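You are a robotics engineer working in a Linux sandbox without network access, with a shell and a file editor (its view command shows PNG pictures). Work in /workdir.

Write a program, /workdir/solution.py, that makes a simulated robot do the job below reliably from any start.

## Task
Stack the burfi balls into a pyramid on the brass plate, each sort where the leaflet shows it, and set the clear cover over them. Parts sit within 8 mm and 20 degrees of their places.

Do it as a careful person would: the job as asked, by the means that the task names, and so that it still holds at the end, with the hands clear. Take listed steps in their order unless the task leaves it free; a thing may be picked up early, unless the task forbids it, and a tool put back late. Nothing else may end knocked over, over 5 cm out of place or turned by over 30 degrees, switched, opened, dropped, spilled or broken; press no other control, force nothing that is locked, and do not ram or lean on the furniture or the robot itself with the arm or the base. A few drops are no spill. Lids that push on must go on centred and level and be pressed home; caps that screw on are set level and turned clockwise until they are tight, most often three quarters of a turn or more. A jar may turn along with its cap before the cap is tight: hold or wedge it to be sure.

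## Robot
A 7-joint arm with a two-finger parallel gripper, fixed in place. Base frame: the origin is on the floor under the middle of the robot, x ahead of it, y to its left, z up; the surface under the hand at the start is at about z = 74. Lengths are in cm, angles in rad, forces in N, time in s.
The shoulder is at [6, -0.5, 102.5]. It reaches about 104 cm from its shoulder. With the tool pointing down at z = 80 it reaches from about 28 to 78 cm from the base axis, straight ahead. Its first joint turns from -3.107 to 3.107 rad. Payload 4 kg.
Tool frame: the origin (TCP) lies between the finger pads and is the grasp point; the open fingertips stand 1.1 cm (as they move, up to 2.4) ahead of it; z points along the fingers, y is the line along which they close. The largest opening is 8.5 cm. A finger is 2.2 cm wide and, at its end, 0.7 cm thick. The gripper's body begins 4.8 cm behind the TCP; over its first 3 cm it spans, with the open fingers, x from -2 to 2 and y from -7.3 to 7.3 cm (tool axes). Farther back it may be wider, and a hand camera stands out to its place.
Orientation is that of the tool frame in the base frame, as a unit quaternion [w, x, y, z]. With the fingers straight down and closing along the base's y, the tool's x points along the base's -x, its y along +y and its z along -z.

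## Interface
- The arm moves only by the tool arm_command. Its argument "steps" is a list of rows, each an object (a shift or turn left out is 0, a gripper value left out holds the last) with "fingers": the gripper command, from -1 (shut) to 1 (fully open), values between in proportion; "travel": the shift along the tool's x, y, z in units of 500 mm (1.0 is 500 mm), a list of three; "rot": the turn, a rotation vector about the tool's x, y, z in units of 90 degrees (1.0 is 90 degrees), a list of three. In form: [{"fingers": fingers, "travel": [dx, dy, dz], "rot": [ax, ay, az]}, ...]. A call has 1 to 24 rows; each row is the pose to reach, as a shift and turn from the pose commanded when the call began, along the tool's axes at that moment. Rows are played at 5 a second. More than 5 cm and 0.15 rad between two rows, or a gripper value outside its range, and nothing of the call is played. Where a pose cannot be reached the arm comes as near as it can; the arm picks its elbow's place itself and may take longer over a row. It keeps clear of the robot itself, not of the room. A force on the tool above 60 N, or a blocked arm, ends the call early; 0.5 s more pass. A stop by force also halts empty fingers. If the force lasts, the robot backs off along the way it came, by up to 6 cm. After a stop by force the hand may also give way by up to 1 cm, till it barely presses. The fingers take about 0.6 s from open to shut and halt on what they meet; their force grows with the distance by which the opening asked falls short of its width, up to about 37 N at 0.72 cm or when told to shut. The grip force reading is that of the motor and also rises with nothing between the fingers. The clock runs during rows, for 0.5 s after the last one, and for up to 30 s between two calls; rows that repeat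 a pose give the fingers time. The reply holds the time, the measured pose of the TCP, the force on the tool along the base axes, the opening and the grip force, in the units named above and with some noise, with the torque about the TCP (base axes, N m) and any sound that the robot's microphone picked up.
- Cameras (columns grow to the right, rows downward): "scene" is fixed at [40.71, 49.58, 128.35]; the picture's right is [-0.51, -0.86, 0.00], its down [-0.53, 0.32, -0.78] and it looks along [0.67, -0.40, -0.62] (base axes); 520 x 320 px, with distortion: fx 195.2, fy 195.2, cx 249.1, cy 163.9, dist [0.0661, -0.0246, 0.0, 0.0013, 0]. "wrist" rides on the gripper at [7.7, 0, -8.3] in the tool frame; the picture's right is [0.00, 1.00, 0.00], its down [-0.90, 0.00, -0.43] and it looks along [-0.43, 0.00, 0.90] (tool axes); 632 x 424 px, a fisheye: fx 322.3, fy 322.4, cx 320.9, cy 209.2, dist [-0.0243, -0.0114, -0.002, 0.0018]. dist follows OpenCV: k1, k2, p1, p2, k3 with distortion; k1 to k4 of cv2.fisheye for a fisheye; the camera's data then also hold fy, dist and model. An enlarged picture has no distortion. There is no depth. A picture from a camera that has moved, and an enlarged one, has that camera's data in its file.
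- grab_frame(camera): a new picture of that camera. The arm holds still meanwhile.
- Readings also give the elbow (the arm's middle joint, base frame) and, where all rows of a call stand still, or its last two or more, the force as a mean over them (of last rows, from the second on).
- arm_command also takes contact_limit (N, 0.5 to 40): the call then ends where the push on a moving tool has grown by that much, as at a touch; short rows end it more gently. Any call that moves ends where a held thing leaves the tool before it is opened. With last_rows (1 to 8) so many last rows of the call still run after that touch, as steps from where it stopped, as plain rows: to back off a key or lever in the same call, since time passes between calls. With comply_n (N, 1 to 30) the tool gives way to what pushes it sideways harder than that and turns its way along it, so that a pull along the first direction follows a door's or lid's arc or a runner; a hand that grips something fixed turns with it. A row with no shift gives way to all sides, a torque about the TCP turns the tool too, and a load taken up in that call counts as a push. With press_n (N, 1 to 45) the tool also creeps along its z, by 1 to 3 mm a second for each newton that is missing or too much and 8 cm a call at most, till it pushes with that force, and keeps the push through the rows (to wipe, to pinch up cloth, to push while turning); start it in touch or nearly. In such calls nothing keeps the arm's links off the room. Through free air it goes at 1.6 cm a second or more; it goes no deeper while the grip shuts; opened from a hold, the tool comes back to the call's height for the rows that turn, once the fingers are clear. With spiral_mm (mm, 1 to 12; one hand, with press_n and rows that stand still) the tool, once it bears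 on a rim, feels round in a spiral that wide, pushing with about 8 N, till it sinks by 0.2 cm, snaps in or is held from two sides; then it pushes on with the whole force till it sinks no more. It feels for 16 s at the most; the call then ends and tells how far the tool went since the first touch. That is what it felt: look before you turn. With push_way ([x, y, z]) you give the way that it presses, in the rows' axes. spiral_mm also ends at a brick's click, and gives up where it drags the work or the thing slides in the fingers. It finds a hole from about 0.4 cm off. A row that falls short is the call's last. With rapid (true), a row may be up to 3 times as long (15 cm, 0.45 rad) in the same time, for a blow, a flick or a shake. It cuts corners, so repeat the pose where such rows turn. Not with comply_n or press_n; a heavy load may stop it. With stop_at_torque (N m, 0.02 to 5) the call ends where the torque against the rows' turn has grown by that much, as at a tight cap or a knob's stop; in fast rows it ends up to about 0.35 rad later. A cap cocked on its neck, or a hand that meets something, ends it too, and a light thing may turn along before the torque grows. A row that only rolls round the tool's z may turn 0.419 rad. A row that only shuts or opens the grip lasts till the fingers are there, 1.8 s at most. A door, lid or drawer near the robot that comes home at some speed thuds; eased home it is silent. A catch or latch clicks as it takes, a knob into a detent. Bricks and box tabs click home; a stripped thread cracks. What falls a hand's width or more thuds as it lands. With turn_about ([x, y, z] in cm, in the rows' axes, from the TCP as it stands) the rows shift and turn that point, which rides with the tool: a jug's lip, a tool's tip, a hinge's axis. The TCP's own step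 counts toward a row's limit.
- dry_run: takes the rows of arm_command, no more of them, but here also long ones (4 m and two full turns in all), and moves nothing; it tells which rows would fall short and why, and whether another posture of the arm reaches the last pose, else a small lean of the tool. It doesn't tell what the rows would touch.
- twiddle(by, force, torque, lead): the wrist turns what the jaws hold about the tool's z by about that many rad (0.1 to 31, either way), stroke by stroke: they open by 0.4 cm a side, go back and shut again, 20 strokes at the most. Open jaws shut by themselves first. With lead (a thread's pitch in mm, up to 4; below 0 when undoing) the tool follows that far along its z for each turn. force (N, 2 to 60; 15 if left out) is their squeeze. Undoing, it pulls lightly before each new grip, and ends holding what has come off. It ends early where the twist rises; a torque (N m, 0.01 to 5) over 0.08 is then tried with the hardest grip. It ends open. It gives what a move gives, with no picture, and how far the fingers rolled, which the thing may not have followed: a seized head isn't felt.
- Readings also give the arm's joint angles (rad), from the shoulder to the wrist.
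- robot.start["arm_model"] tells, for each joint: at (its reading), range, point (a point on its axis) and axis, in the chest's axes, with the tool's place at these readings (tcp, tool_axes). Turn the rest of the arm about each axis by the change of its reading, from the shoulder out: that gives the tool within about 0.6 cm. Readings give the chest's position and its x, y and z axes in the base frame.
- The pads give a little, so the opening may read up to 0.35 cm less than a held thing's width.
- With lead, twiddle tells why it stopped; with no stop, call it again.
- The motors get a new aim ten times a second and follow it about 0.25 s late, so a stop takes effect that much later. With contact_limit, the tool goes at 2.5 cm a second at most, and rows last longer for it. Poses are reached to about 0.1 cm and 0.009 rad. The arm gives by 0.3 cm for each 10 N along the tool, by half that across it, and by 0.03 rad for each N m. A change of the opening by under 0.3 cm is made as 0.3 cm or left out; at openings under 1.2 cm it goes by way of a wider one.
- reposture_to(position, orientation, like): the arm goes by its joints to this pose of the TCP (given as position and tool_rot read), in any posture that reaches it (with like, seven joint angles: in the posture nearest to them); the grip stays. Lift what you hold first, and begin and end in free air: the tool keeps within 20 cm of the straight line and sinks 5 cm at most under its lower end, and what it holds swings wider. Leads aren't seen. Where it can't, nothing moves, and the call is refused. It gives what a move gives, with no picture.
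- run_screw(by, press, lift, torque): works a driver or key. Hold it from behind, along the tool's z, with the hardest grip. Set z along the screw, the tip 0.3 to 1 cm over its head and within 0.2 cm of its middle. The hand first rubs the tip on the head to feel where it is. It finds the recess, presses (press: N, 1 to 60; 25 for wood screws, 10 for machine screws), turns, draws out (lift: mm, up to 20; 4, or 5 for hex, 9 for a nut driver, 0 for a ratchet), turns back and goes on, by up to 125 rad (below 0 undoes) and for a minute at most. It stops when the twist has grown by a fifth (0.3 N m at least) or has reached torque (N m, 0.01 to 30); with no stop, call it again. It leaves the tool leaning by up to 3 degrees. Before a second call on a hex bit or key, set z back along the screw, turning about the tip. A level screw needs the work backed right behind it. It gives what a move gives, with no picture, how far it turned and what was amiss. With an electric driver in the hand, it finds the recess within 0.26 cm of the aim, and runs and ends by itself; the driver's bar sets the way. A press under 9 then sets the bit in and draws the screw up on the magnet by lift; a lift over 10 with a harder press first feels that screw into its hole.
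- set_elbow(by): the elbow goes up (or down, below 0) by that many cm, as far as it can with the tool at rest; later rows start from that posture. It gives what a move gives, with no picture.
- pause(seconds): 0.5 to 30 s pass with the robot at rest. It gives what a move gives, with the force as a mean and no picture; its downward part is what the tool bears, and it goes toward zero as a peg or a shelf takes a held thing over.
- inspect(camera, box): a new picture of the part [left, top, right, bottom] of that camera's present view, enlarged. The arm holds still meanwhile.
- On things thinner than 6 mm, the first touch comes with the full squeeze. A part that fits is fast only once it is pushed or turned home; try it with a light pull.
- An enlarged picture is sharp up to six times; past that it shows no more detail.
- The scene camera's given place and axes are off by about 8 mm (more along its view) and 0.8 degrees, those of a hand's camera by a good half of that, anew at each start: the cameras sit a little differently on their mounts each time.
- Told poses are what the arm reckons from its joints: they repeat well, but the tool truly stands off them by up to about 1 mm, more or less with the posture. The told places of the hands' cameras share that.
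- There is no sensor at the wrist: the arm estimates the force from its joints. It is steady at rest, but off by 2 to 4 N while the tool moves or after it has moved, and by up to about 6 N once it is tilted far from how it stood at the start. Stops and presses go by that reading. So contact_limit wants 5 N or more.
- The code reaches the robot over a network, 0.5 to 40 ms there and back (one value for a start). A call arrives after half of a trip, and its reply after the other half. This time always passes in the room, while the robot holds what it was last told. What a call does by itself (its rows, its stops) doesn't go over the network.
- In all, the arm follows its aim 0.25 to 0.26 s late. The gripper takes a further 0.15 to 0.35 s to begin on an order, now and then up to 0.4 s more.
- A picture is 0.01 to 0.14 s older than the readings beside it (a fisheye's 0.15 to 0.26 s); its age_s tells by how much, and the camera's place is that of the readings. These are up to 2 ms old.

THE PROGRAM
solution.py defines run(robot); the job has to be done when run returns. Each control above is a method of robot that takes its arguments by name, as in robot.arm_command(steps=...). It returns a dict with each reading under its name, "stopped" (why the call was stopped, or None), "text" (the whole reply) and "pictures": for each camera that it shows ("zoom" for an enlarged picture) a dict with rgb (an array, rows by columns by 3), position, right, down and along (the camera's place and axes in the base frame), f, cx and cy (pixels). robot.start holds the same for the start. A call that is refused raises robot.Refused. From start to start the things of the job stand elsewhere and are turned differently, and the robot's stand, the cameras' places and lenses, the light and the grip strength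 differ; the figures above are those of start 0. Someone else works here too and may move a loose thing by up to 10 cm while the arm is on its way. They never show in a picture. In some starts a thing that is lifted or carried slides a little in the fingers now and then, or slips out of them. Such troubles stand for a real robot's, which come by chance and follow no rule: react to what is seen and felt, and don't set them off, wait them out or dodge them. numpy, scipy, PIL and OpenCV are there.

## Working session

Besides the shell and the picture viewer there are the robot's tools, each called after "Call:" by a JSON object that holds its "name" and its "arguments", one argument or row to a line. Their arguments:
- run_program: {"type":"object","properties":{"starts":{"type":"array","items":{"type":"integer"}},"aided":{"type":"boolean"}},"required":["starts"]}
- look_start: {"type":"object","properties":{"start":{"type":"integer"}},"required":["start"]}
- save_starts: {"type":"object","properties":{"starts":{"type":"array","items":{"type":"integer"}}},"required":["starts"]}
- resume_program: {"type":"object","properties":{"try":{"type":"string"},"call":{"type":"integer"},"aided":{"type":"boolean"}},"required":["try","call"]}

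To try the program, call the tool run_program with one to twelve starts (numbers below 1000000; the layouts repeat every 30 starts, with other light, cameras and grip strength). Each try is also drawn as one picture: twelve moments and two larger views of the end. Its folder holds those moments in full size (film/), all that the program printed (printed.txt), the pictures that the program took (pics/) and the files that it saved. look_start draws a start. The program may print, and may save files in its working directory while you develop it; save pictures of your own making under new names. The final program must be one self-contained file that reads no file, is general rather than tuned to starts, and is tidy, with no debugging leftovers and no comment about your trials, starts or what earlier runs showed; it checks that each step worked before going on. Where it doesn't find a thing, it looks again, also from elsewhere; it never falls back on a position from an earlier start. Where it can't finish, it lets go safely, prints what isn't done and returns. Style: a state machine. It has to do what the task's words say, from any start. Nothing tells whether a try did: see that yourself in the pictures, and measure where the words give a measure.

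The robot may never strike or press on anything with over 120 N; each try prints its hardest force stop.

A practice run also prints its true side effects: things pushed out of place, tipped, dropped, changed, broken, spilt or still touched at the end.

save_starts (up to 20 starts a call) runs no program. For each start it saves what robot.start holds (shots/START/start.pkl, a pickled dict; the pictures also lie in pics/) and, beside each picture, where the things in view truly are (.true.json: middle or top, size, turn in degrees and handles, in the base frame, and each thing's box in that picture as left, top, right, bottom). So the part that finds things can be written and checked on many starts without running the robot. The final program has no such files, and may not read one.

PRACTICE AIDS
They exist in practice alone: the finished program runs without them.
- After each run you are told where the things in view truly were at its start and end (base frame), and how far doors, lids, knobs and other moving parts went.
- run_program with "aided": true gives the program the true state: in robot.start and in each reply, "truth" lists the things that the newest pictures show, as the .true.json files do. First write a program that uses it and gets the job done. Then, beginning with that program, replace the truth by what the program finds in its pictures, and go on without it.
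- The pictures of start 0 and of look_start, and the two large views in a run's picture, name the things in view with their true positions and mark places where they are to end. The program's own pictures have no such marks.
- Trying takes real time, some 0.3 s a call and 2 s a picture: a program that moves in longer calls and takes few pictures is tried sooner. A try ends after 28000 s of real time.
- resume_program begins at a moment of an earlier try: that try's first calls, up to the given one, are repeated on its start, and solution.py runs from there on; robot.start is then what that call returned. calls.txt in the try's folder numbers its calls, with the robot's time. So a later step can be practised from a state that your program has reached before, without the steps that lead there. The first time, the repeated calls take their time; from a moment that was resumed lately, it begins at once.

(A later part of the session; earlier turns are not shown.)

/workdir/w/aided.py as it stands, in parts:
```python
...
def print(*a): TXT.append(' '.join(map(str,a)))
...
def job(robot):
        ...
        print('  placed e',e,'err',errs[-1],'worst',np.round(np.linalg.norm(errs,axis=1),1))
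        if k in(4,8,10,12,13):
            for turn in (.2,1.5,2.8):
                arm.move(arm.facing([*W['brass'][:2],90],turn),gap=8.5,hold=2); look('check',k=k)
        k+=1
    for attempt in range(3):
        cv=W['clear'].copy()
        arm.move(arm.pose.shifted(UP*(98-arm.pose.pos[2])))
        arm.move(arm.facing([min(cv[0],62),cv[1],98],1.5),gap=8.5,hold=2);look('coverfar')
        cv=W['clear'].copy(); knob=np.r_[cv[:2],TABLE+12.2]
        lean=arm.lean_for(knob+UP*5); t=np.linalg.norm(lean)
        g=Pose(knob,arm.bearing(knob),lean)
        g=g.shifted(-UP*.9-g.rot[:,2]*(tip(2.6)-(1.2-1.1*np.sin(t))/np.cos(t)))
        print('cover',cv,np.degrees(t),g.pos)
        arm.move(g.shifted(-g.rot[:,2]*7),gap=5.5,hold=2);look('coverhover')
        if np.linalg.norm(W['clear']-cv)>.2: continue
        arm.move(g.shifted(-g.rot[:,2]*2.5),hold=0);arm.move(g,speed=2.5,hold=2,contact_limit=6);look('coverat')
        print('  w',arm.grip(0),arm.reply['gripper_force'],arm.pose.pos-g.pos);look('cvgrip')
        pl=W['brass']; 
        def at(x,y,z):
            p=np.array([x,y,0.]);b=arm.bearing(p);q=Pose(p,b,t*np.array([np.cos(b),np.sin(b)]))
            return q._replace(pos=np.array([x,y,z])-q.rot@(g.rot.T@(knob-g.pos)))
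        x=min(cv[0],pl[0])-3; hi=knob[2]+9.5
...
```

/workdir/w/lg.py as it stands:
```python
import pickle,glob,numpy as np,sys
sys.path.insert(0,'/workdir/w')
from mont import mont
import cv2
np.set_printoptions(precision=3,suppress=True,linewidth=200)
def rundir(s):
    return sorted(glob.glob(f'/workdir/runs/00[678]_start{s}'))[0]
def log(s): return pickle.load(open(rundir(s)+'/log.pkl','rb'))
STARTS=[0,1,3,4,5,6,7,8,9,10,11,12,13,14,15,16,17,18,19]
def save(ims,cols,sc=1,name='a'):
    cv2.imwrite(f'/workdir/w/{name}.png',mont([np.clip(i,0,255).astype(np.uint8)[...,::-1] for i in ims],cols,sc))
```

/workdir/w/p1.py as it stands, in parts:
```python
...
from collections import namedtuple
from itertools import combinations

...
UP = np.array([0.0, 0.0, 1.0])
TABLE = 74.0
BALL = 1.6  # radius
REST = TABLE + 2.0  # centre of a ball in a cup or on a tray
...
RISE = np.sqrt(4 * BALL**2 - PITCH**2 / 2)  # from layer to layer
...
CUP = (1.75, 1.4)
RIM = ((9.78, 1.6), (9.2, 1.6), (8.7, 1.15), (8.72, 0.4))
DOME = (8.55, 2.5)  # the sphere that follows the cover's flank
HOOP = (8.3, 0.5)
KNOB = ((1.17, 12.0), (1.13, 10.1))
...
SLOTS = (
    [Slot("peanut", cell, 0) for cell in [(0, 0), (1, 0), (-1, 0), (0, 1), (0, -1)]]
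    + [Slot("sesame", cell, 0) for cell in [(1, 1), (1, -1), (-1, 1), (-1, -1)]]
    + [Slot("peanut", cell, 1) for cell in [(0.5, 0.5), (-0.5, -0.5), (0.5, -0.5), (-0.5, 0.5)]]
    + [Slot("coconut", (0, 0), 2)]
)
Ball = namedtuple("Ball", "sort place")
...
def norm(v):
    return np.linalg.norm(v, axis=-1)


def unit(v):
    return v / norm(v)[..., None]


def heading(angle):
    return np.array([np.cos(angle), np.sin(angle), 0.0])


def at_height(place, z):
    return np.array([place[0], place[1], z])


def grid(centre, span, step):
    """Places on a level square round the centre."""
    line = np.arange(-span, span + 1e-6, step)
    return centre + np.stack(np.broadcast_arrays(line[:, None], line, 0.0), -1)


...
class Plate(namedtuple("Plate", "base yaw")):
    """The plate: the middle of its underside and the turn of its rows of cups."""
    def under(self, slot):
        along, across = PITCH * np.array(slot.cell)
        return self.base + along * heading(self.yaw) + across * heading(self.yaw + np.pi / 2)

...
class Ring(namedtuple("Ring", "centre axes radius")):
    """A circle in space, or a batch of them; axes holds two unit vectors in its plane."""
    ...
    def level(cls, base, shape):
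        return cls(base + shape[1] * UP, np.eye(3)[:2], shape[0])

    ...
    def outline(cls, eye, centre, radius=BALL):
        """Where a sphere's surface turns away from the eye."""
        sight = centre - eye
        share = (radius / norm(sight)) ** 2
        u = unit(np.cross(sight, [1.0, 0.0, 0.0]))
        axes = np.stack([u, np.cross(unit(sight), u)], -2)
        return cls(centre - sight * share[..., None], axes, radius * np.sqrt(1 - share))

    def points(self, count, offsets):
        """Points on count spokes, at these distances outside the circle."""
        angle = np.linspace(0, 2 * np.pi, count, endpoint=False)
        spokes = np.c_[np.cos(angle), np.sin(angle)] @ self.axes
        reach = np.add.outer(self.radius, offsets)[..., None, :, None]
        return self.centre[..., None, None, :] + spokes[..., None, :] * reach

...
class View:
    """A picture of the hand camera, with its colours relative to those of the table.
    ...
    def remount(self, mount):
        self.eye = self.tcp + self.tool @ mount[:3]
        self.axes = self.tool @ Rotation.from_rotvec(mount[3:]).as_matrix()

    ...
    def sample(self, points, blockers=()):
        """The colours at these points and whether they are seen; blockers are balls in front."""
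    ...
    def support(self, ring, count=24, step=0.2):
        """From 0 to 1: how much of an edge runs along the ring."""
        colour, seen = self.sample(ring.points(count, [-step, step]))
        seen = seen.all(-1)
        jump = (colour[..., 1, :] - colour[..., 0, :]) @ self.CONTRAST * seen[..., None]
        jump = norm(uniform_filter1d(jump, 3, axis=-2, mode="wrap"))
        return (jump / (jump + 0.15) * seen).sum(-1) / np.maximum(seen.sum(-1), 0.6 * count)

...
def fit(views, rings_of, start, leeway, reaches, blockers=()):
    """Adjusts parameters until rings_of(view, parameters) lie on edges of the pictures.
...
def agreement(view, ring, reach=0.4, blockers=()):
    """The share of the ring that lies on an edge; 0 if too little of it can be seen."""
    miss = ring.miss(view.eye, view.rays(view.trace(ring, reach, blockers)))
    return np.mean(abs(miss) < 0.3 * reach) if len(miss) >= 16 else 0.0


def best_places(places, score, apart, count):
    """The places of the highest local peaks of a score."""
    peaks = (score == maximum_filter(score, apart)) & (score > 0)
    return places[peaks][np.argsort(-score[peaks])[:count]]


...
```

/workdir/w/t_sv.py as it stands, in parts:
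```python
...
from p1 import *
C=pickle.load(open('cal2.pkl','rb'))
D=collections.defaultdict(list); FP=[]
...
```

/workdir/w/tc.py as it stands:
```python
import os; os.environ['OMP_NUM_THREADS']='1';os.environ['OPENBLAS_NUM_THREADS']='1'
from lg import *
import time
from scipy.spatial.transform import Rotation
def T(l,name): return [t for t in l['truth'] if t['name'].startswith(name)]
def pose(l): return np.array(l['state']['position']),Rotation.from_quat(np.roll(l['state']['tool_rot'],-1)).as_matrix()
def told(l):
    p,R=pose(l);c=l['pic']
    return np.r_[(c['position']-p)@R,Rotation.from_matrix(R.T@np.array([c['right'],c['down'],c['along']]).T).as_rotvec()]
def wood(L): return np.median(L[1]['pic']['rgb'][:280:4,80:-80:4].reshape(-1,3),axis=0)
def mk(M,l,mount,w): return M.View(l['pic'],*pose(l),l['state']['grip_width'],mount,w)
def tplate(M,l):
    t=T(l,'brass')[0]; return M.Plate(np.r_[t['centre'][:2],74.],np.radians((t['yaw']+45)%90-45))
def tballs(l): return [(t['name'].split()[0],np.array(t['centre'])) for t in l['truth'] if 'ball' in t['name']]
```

```bash
cd /workdir/w; python - <<'E'
s=open('p1.py').read()
a=s.index('def best_places(')
s=s[:a]+'''def best_places(places, score, count):
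    """The places of the highest peaks of a score on a grid."""
    peaks = (score == maximum_filter(score, 9)) & (score > 0)
    return places[peaks][np.argsort(-score[peaks])[:count]]


Tint = namedtuple("Tint", "light red yellow mottle darkest")


def tint(view, ring, blockers=()):
    """The colour inside a ring against the table's, on a log scale; NaN where it is hidden."""
    inward = ring.radius * (np.sqrt(np.linspace(0.03, 0.6, 8)) - 1)
    colour, seen = view.sample(ring.points(24, inward), blockers)
    if seen.mean() < 0.3:
        return Tint(*[np.nan] * 5)
    red, green, blue = np.log(colour[seen].T + 0.02) / View.GAMMA
    light = np.median(green)
    return Tint(light, np.median(red) - light, light - np.median(blue), np.std(red - green), np.percentile(red, 10))


# ------------------------------------------------------------------------------ the plate


def rim_rings(base):
    return [Ring.level(base, shape) for shape in RIM]


def cup_rings(plate):
    return [Ring.level(plate.under(slot), CUP) for slot in SLOTS if slot.layer == 0]


def rim_seen(view, plate):
    return np.mean([agreement(view, ring, 0.2) for ring in rim_rings(plate.base)])


def seek_plate(view, near, span):
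    """The rough pose of what looks most like the plate within span of the given one."""
    places = grid(near.base, span, 0.4)
    rim = sum(view.support(ring, 48) for ring in rim_rings(places)[::3])
    places = grid(places.reshape(-1, 3)[rim.argmax()], 0.75, 0.15)
    yaws = near.yaw + np.radians(np.arange(-45, 45, 3))
    cups = np.array([sum(map(view.support, cup_rings(Plate(places, yaw)))) for yaw in yaws])
    turn, row, column = np.unravel_index(cups.argmax(), cups.shape)
    return Plate(places[row, column], yaws[turn])


def fit_plate(view, plate):
    def rings(_, x):
        return rim_rings(at_height(x, TABLE)) + cup_rings(Plate(at_height(x, TABLE), x[2]))

    x = fit([view], rings, [*plate.base[:2], plate.yaw], (1, 1, 0.2), (0.4, 0.25, 0.2))
    return Plate(at_height(x, TABLE), x[2])


def track_plate(view, plate):
    """The plate, where it was or wherever it has been moved to; None if it isn't seen."""
    x = fit([view], lambda _, x: rim_rings(at_height(x, TABLE)), plate.base[:2], (1, 1), (0.25, 0.2))
    same = Plate(at_height(x, TABLE), plate.yaw)
    if norm(same.base - plate.base) < 0.25 and rim_seen(view, same) > 0.5:
        return same
    moved = fit_plate(view, seek_plate(view, plate, 14))
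    return moved if rim_seen(view, moved) > 0.5 else None


def calibrate(views, plate, told):
    """The plate's pose and the camera's mount that make views of the empty plate agree."""

    def cups(view, x):
        view.remount(x[3:])
        return cup_rings(Plate(at_height(x, TABLE), x[2]))

    def cups_and_rim(view, x):
        return cups(view, x) + rim_rings(at_height(x, TABLE))

    leeway = np.r_[2, 2, 0.3, [0.5] * 3, [0.005] * 3]
    x = fit(views, cups, np.r_[plate.base[:2], plate.yaw, told], leeway, (1, 0.8, 0.6, 0.4))
    x = fit(views, cups_and_rim, np.r_[x[:6], told[3:]], leeway / 2, (0.3, 0.2))
    for view in views:
        view.remount(x[3:])
    return Plate(at_height(x, TABLE), x[2]), x[3:]


# ------------------------------------------------------------------------------ the balls

LEVEL = (1, 1, 0.01)  # leeway of a place whose height is known
FREE = (1, 1, 1)


def sort_at(view, place, blockers=()):
    """The sort of ball whose colour fills the outline at this place, or None."""
    t = tint(view, Ring.outline(view.eye, place), blockers)
    if t.light < -0.7 and -0.25 < t.red < 0.08 and t.yellow < 0.05 and t.mottle < 0.15:
        return "sesame"
    if t.light > -0.4 and -0.3 < t.red < -0.08 and t.yellow < -0.15 and t.mottle < 0.06:
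        return "coconut"
    if t.darkest > -1.0 and 0.03 < t.red < 0.3 and 0.03 < t.yellow < 0.28 and 0.02 < t.mottle < 0.11:
        return "peanut"
    return None


def ball_seen(view, place, blockers=()):
    return agreement(view, Ring.outline(view.eye, place), 0.4, blockers)


def fit_ball(views, start, leeway, blockers=()):
    return fit(views, lambda view, x: [Ring.outline(view.eye, x)], start, leeway, (0.3, 0.2), blockers)


def seek_ball(view, near, span):
    """The place at the height of near whose outline fits the picture best."""
    places = grid(near, span, 0.1).reshape(-1, 3)
    score = view.support(Ring.outline(view.eye, places), 36, 0.12)
    return fit_ball([view], places[score.argmax()], LEVEL)


def along_sight(view, place, heights):
    """The places at these heights that the view can't tell from the given one."""
    share = (heights - view.eye[2]) / (place[2] - view.eye[2])
    return view.eye + np.multiply.outer(share, place - view.eye)


def find_balls(views, heights):
    """The balls near these heights that at least two views show, the clearest first."""
    sightings = []
    for view, height in product(views, heights):
        places = grid(at_height(view.eye, height), 1.2 * (view.eye[2] - height), 0.3)
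        score = view.support(Ring.outline(view.eye, places))
        for place in best_places(places, score * (score > 0.4), 50):
            if sort_at(view, place):
                place = fit_ball([view], place, LEVEL)
                sightings.append((ball_seen(view, place), view, place))
    found = []
    for share, view, place in sorted(sightings, key=lambda sighting: -sighting[0]):
        sort, sight = sort_at(view, place), unit(place - view.eye)
        known = any(norm(np.cross(sight, ball.place - view.eye)) < BALL for _, ball in found)
        if share < 0.5 or known or not sort:
            continue
        places = along_sight(view, place, np.arange(REST - 1, heights[-1] + 1.5, 0.1))
        steep = [v for v in views if unit(v.eye - place)[2] > 0.55]
        score = sum(v.support(Ring.outline(v.eye, places), 36, 0.15) for v in steep)
        place = places[np.argmax(score)]
        witnesses = [v for v in steep if sort_at(v, place) == sort]
        if len(witnesses) > 1:
            place = fit_ball(witnesses, place, FREE)
            share = sorted(ball_seen(v, place) for v in witnesses)[-2]
            if share > 0.55 and REST - 0.8 < place[2] < heights[-1] + 1.2:
                found.append((share, Ball(sort, place)))
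    return [(ball,_) for _, ball in sorted(found, key=lambda entry: -entry[0])]


def supports(slot):
    """The slots whose balls bear this one's."""
    return [s for s in SLOTS if s.layer == slot.layer - 1 and norm(np.subtract(s.cell, slot.cell)) < 1]


def read_stack(views, plate, stacked):
    """The slots that hold a ball of their sort, of those that the stacked balls could bear."""
    filled = []
    for slot in reversed(SLOTS):
        if any(slot in supports(upper) for upper in filled):
            filled.append(slot)
        elif all(lower in stacked for lower in supports(slot)):
            place, votes = plate.place(slot), []
            blockers = [plate.place(upper) for upper in filled if upper.layer > slot.layer]
            for view in views:
                if view.sample(place[None], blockers)[1][0]:
                    seated = fit_ball([view], place, LEVEL, blockers)
                    votes.append(norm(seated - place) < 0.45 and sort_at(view, place, blockers) == slot.sort)
            if np.mean(votes) >= 0.5 if votes else slot in stacked:
                filled.append(slot)
    return set(filled)


def measure_hold(view, hold):
    """Where the held ball is in the tool frame, after any slide along the fingers."""
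    holds = hold + np.outer(np.arange(-0.2, 0.8, 0.05), UP)
    score = view.support(Ring.outline(view.eye, view.tcp + holds @ view.tool.T), 36, 0.12)

    def rings(view, x):
        return [Ring.outline(view.eye, view.tcp + view.tool @ x)]

    return fit([view], rings, holds[score.argmax()], (0.01, 0.01, 1), (0.25, 0.2))


# ------------------------------------------------------------------------------ the cover


def knob_rings(base):
    return [Ring.level(base, shape) for shape in KNOB]


def cover_rings(view, base):
    dome = Ring.outline(view.eye, base + DOME[1] * UP, DOME[0])
    return [dome, Ring.level(base, HOOP)] + knob_rings(base)
'''
s=s.replace('from itertools import combinations','from itertools import product')
open('p1.py','w').write(s)
E
cat > t.py <<'E'
from tc import *
import p1 as M,sys,collections
from p1 import *
C=pickle.load(open('cal2.pkl','rb'))
D=collections.defaultdict(list); rng=np.random.default_rng(0)
for s in STARTS[int(sys.argv[1])::2]:
    L=log(s);w=wood(L);m=C[s][2];pl=Plate(*C[s][:2]); off=pl.base-tplate(M,L[3]).base
    TB={tuple(p):n for l in L[:8] for n,p in tballs(l)}
    t0=time.time();B=find_balls([mk(M,l,m,w) for l in L[:4]+[L[7]]],[REST]); o=[];z=[]
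    for b,q in B:
        t=min(TB,key=lambda q:norm(q+off-b.place)); 
        if norm(t+off-b.place)>.6 or TB[t]!=b.sort: o.append((b.sort,b.place.round(1),round(q,2)))
        else: z.append(b.place[2]-76)
    print(s,'balls',len(z),'z',np.min(z).round(2),np.max(z).round(2),'false',o,round(time.time()-t0,1),flush=True)
    for i,l in enumerate(L):
        k=l.get('k'); tag=l['tag']
        if tag in('over','near','cvover'):
            v=mk(M,l,m,w); p=track_plate(v,pl) if not(s==17 and tag=='cvover') else pl
            if p is None: print('  lost plate',tag,k); continue
            D[tag].append([norm(p.base-pl.base),rim_seen(v,p),np.degrees(p.yaw-pl.yaw)])
            if tag!='near' and (k is None or k%3==1):
                d=rng.choice([.4,.6,1,3,9])*heading(rng.uniform(0,7)); wrong=Plate(pl.base+d,pl.yaw+rng.uniform(-.4,.4)); p=track_plate(v,wrong)
                if p is None: print('  lost moved',tag,k); continue
                D[tag+'moved'].append([norm(p.base-pl.base),rim_seen(v,p),np.degrees(p.yaw-pl.yaw),rim_seen(v,wrong)])
        if tag=='after' or tag=='check' and L[i+1]['tag']!='check':
            vs=[mk(M,x,m,w) for x in (L[i-2:i+1] if tag=='check' else [l])]
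            f=read_stack(vs,pl,set(SLOTS[:k+1]))
            if f!=set(SLOTS[:k+1]): print('  stack',tag,k,[SLOTS.index(x) for x in f^set(SLOTS[:k+1])])
            if k<13:
                f=read_stack(vs,pl,set(SLOTS[:k+2]))
                if SLOTS[k+1] in f: print('  phantom',tag,k)
            if tag=='check':
                B=[(b.sort,b.place.round(1),round(q,2)) for b,q in find_balls(vs,[REST,REST+RISE]) if min(norm(b.place-p) for p in [pl.place(x) for x in SLOTS[:k+1]]+[np.array(t) for t in TB])>1]
                if B: print('  strays',k,B,pl.base.round(1))
for key in sorted(D):
    a=np.array(D[key]); print(key,len(a)); print(np.nanpercentile(a,[0,5,50,95,100],axis=0).T)
E
cp t.py t_all.py; (python t.py 0 > o0.txt 2>&1 &  python t.py 1 > o1.txt 2>&1; wait); cat o0.txt o1.txt
```

```text
0 balls 14 z -0.05 0.07 false [] 6.4
  stack after 5 [0, 4, 2]
  stack after 7 [1]
3 balls 14 z -0.31 0.01 false [] 6.1
  stack after 5 [4, 2]
  stack after 7 [1]
  phantom after 7
5 balls 14 z -0.06 0.22 false [] 5.7
  stack after 5 [4]
  stack after 7 [1]
  stack after 9 [4]
7 balls 13 z -0.14 0.14 false [] 5.7
  phantom after 5
  stack after 7 [1]
9 balls 13 z -0.12 0.16 false [] 5.3
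  phantom after 7
  strays 13 [('peanut', array([53.3, 14.1, 75.6]), np.float64(0.57))] [52.1 12.5 74. ]
11 balls 14 z -0.06 0.08 false [] 6.3
  phantom after 5
13 balls 13 z -0.06 0.2 false [] 5.2
  phantom after 5
15 balls 8 z -0.32 0.1 false [] 5.3
  stack after 5 [0, 4, 2]
  phantom after 7
17 balls 14 z -0.11 0.19 false [] 6.3
  stack after 5 [2]
  phantom after 5
  phantom after 7
19 balls 14 z -0.04 0.12 false [] 5.8
  stack after 5 [2]
  phantom after 7
cvover 10
[[0.    0.005 0.035 0.057 0.062]
 [0.615 0.621 0.686 0.744 0.748]
 [0.    0.    0.    0.    0.   ]]
cvovermoved 10
[[ 0.013  0.017  0.035  0.054  0.058]
 [ 0.64   0.642  0.704  0.739  0.74 ]
 [-0.053 -0.049  0.029  0.245  0.268]
 [ 0.107  0.122  0.179  0.231  0.239]]
near 140
[[0.002 0.007 0.025 0.054 0.067]
 [0.591 0.645 0.732 0.902 0.921]
 [0.    0.    0.    0.    0.   ]]
over 140
[[0.002 0.01  0.029 0.07  0.183]
 [0.537 0.592 0.684 0.809 0.884]
 [0.    0.    0.    0.    0.   ]]
overmoved 50
[[ 0.003  0.011  0.032  0.067  0.185]
 [ 0.569  0.577  0.668  0.738  0.788]
 [-0.45  -0.186 -0.028  0.14   0.497]
 [ 0.096  0.122  0.181  0.239  0.284]]
1 balls 13 z -0.18 0.26 false [] 6.7
  stack after 5 [2]
  phantom after 7
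4 balls 14 z -0.07 0.1 false [] 5.5
  stack after 5 [0, 2, 4]
  stack after 7 [1]
  phantom after 7
6 balls 13 z -0.14 0.12 false [] 6.0
  stack after 5 [0, 2, 4]
  stack after 7 [1]
  strays 13 [('coconut', array([ 69.9, -16.3,  77.7]), np.float64(0.55))] [60.1 -1.9 74. ]
8 balls 14 z -0.1 0.08 false [] 5.3
  stack after 2 [1]
  stack after 5 [0, 2]
  stack after 7 [1]
10 balls 10 z -0.1 0.28 false [] 6.0
  stack after 5 [0, 2, 4]
  stack after 7 [1]
  phantom after 7
12 balls 14 z -0.04 0.17 false [] 5.7
  phantom after 5
  stack after 7 [1]
14 balls 14 z -0.17 0.1 false [] 6.0
  phantom after 7
16 balls 14 z -0.06 0.3 false [] 6.1
  stack after 5 [0, 2, 4]
  phantom after 5
  stack after 7 [1]
18 balls 11 z -0.04 0.22 false [] 6.0
  stack after 5 [4]
  phantom after 6
cvover 9
[[0.015 0.019 0.04  0.12  0.137]
 [0.596 0.607 0.668 0.735 0.759]
 [0.    0.    0.    0.    0.   ]]
cvovermoved 9
[[ 0.011  0.014  0.031  0.114  0.127]
 [ 0.597  0.608  0.669  0.73   0.746]
 [-0.149 -0.103  0.041  0.112  0.117]
 [ 0.129  0.13   0.159  0.22   0.222]]
near 126
[[0.002 0.008 0.035 0.071 0.098]
 [0.581 0.625 0.755 0.915 0.949]
 [0.    0.    0.    0.    0.   ]]
over 126
[[0.005 0.007 0.033 0.076 0.103]
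 [0.565 0.604 0.698 0.826 0.892]
 [0.    0.    0.    0.    0.   ]]
overmoved 45
[[ 0.009  0.013  0.028  0.061  0.077]
 [ 0.583  0.589  0.664  0.754  0.825]
 [-0.216 -0.139 -0.007  0.118  0.598]
 [ 0.111  0.113  0.2    0.27   0.275]]
```

```bash
cd /workdir/w; cat > t.py <<'E'
from tc import *
import p1 as M,sys,collections
from p1 import *
C=pickle.load(open('cal2.pkl','rb'))
D=collections.defaultdict(list)
def feats(v,b): 
    R=cover_rings(v,b)
    return np.r_[[v.support(r,48,.3) for r in R[:2]],v.support(R[2]),agreement(v,R[2],.3),tint(v,R[2])[:3],tint(v,R[0])[:3]]
for s in STARTS:
    L=log(s);w=wood(L);m=C[s][2];pl=Plate(*C[s][:2]); off=pl.base-tplate(M,L[3]).base
    for i,l in enumerate(L):
        k=l.get('k'); tag=l['tag']
        if tag=='check':
            f=read_stack([mk(M,l,m,w)],pl,set(SLOTS[:k+2]))
            if f!=set(SLOTS[:k+1]): print(s,'  stack',tag,k,[SLOTS.index(x) for x in f^set(SLOTS[:k+1])])
        if tag in('survey','coverfar'):
            v=mk(M,l,m,w); t=T(l,'clear'); c=np.r_[t[0]['centre'][:2],74]+off if t else np.zeros(3)
            places=grid(at_height(v.eye,74),36,.4); R=cover_rings(v,places)
            sc=v.support(R[0],36,.3)*v.support(R[2],12,.25)*(norm(places-pl.base)>15)
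            for j,b in enumerate(best_places(places,sc,6)):
                b=fit([v],lambda v,x:cover_rings(v,x)[2:],b,LEVEL,(.4,.25))
                D[tag,bool(norm(b-c)<1)].append(np.r_[j,norm(b-c),feats(v,b)])
        if tag in('coverhover','coverat','cvdone') and s!=17:
            v=mk(M,l,m,w); c=np.array(T(l,'clear')[0]['centre'])-6.1*UP+off
            places=grid(c,.8,.1).reshape(-1,3);b=places[v.support(knob_rings(places)[0],36,.1).argmax()]
            b=fit([v],lambda v,x:cover_rings(v,x)[2:],b,LEVEL,(.25,.15))
            D[tag,True].append(np.r_[(b-c)[:2]@v.tool[:2,0],norm(b-c),feats(v,b)])
np.set_printoptions(precision=2)
for key in sorted(D):
    a=np.array(D[key]); print(key,len(a)); print(np.nanpercentile(a,[0,5,50,95,100],axis=0))
E
time python t.py 2>&1 | grep -v Warn
```

```text
0   stack check 4 [9, 5]
3   stack check 4 [9, 5]
7   stack check 4 [9, 5]
7   stack check 8 [9]
7   stack check 8 [12]
11   stack check 4 [9, 5]
11   stack check 8 [9]
11   stack check 8 [12]
11   stack check 10 [12]
14   stack check 4 [9, 5]
14   stack check 8 [9]
14   stack check 8 [12]
('coverat', True) 18
[[-0.14  0.03  0.56  0.34  0.58  0.56 -0.44 -0.08  0.32 -0.29 -0.12 -0.02]
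 [-0.12  0.04  0.56  0.34  0.59  0.56 -0.43 -0.07  0.33 -0.28 -0.12 -0.02]
 [-0.06  0.08  0.58  0.38  0.62  0.82 -0.31 -0.05  0.37 -0.2  -0.1   0.  ]
 [ 0.01  0.19  0.63  0.46  0.66  0.89  0.    0.    0.41 -0.04 -0.08  0.02]
 [ 0.04  0.19  0.63  0.48  0.66  0.92  0.05  0.04  0.44 -0.03 -0.08  0.02]]
('coverfar', False) 95
[[ 1.    2.8   0.11  0.03  0.06  0.05 -2.06 -0.47 -0.34 -0.43 -0.44 -0.32]
 [ 1.    5.34  0.15  0.09  0.24  0.19 -1.96 -0.43 -0.3  -0.32 -0.42 -0.26]
 [ 3.   14.88  0.2   0.16  0.34  0.36 -0.16 -0.17 -0.02 -0.11 -0.05  0.  ]
 [ 5.   30.39  0.28  0.31  0.49  0.6   0.14 -0.    0.09  0.1   0.01  0.07]
 [ 5.   43.44  0.36  0.4   0.56  0.69  0.22  0.05  0.15  0.17  0.02  0.1 ]]
('coverfar', True) 19
[[ 0.    0.01  0.47  0.29  0.6   0.55 -0.45 -0.06  0.37 -0.37 -0.11 -0.02]
 [ 0.    0.01  0.56  0.31  0.6   0.59 -0.35 -0.06  0.39 -0.29 -0.11 -0.01]
 [ 0.    0.1   0.6   0.36  0.62  0.65 -0.19 -0.04  0.43 -0.2  -0.09  0.  ]
 [ 0.    0.14  0.61  0.39  0.66  0.81  0.   -0.02  0.53 -0.06 -0.08  0.02]
 [ 0.    0.19  0.62  0.41  0.66  0.84  0.04 -0.02  0.55 -0.05 -0.07  0.02]]
('coverhover', True) 18
[[-0.13  0.05  0.56  0.33  0.58  0.42 -0.33 -0.04  0.36 -0.3  -0.11 -0.02]
 [-0.12  0.05  0.56  0.34  0.6   0.43 -0.32 -0.04  0.37 -0.28 -0.11 -0.01]
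 [-0.05  0.07  0.59  0.37  0.62  0.61 -0.22 -0.02  0.4  -0.2  -0.09  0.  ]
 [ 0.02  0.14  0.64  0.4   0.64  0.7   0.07  0.02  0.44 -0.08 -0.08  0.02]
 [ 0.07  0.16  0.65  0.43  0.64  0.76  0.13  0.04  0.45  0.01 -0.08  0.03]]
('cvdone', True) 36
[[-0.08  0.02  0.58  0.43  0.55  0.4  -0.23 -0.08  0.23 -0.5  -0.09  0.03]
 [-0.06  0.02  0.61  0.46  0.59  0.42 -0.21 -0.02  0.34 -0.46 -0.08  0.04]
 [ 0.01  0.07  0.65  0.52  0.64  0.56 -0.07  0.01  0.38 -0.31 -0.05  0.08]
 [ 0.1   0.22  0.71  0.58  0.68  0.73  0.15  0.04  0.41 -0.17 -0.03  0.12]
 [ 0.42  0.42  0.74  0.62  0.73  0.87  0.4   0.04  0.43 -0.11 -0.02  0.14]]
('survey', False) 325
[[  0.     1.68   0.14   0.11   0.3    0.06  -1.17  -0.22  -0.42  -0.4   -0.2   -0.41]
 [  0.    19.58   0.25   0.2    0.41   0.21  -1.08  -0.18  -0.38  -0.19  -0.17  -0.38]
 [  3.    63.8    0.35   0.31   0.7    0.56  -0.15   0.08   0.1    0.1   -0.09  -0.25]
 [  5.    74.94   0.47   0.46   0.85   1.     0.48   0.12   0.17   0.44  -0.    -0.01]
 [  5.   101.39   0.57   0.51   0.87   1.     0.71   0.17   0.75   0.64   0.03   0.06]]
('survey', True) 17
[[ 0.    0.04  0.5   0.32  0.28  0.56 -0.44 -0.13  0.41 -0.33 -0.12 -0.01]
 [ 0.    0.06  0.5   0.33  0.47  0.6  -0.39 -0.12  0.45 -0.29 -0.11 -0.  ]
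 [ 0.    0.11  0.52  0.35  0.63  0.79 -0.28 -0.07  0.54 -0.19 -0.09  0.01]
 [ 1.4   0.25  0.57  0.38  0.64  0.87 -0.1  -0.04  0.56 -0.1  -0.08  0.04]
 [ 3.    0.29  0.6   0.38  0.64  0.87  0.07 -0.03  0.56 -0.07 -0.07  0.04]]
real	1m43.213s
user	1m36.566s
sys	0m7.586s
```

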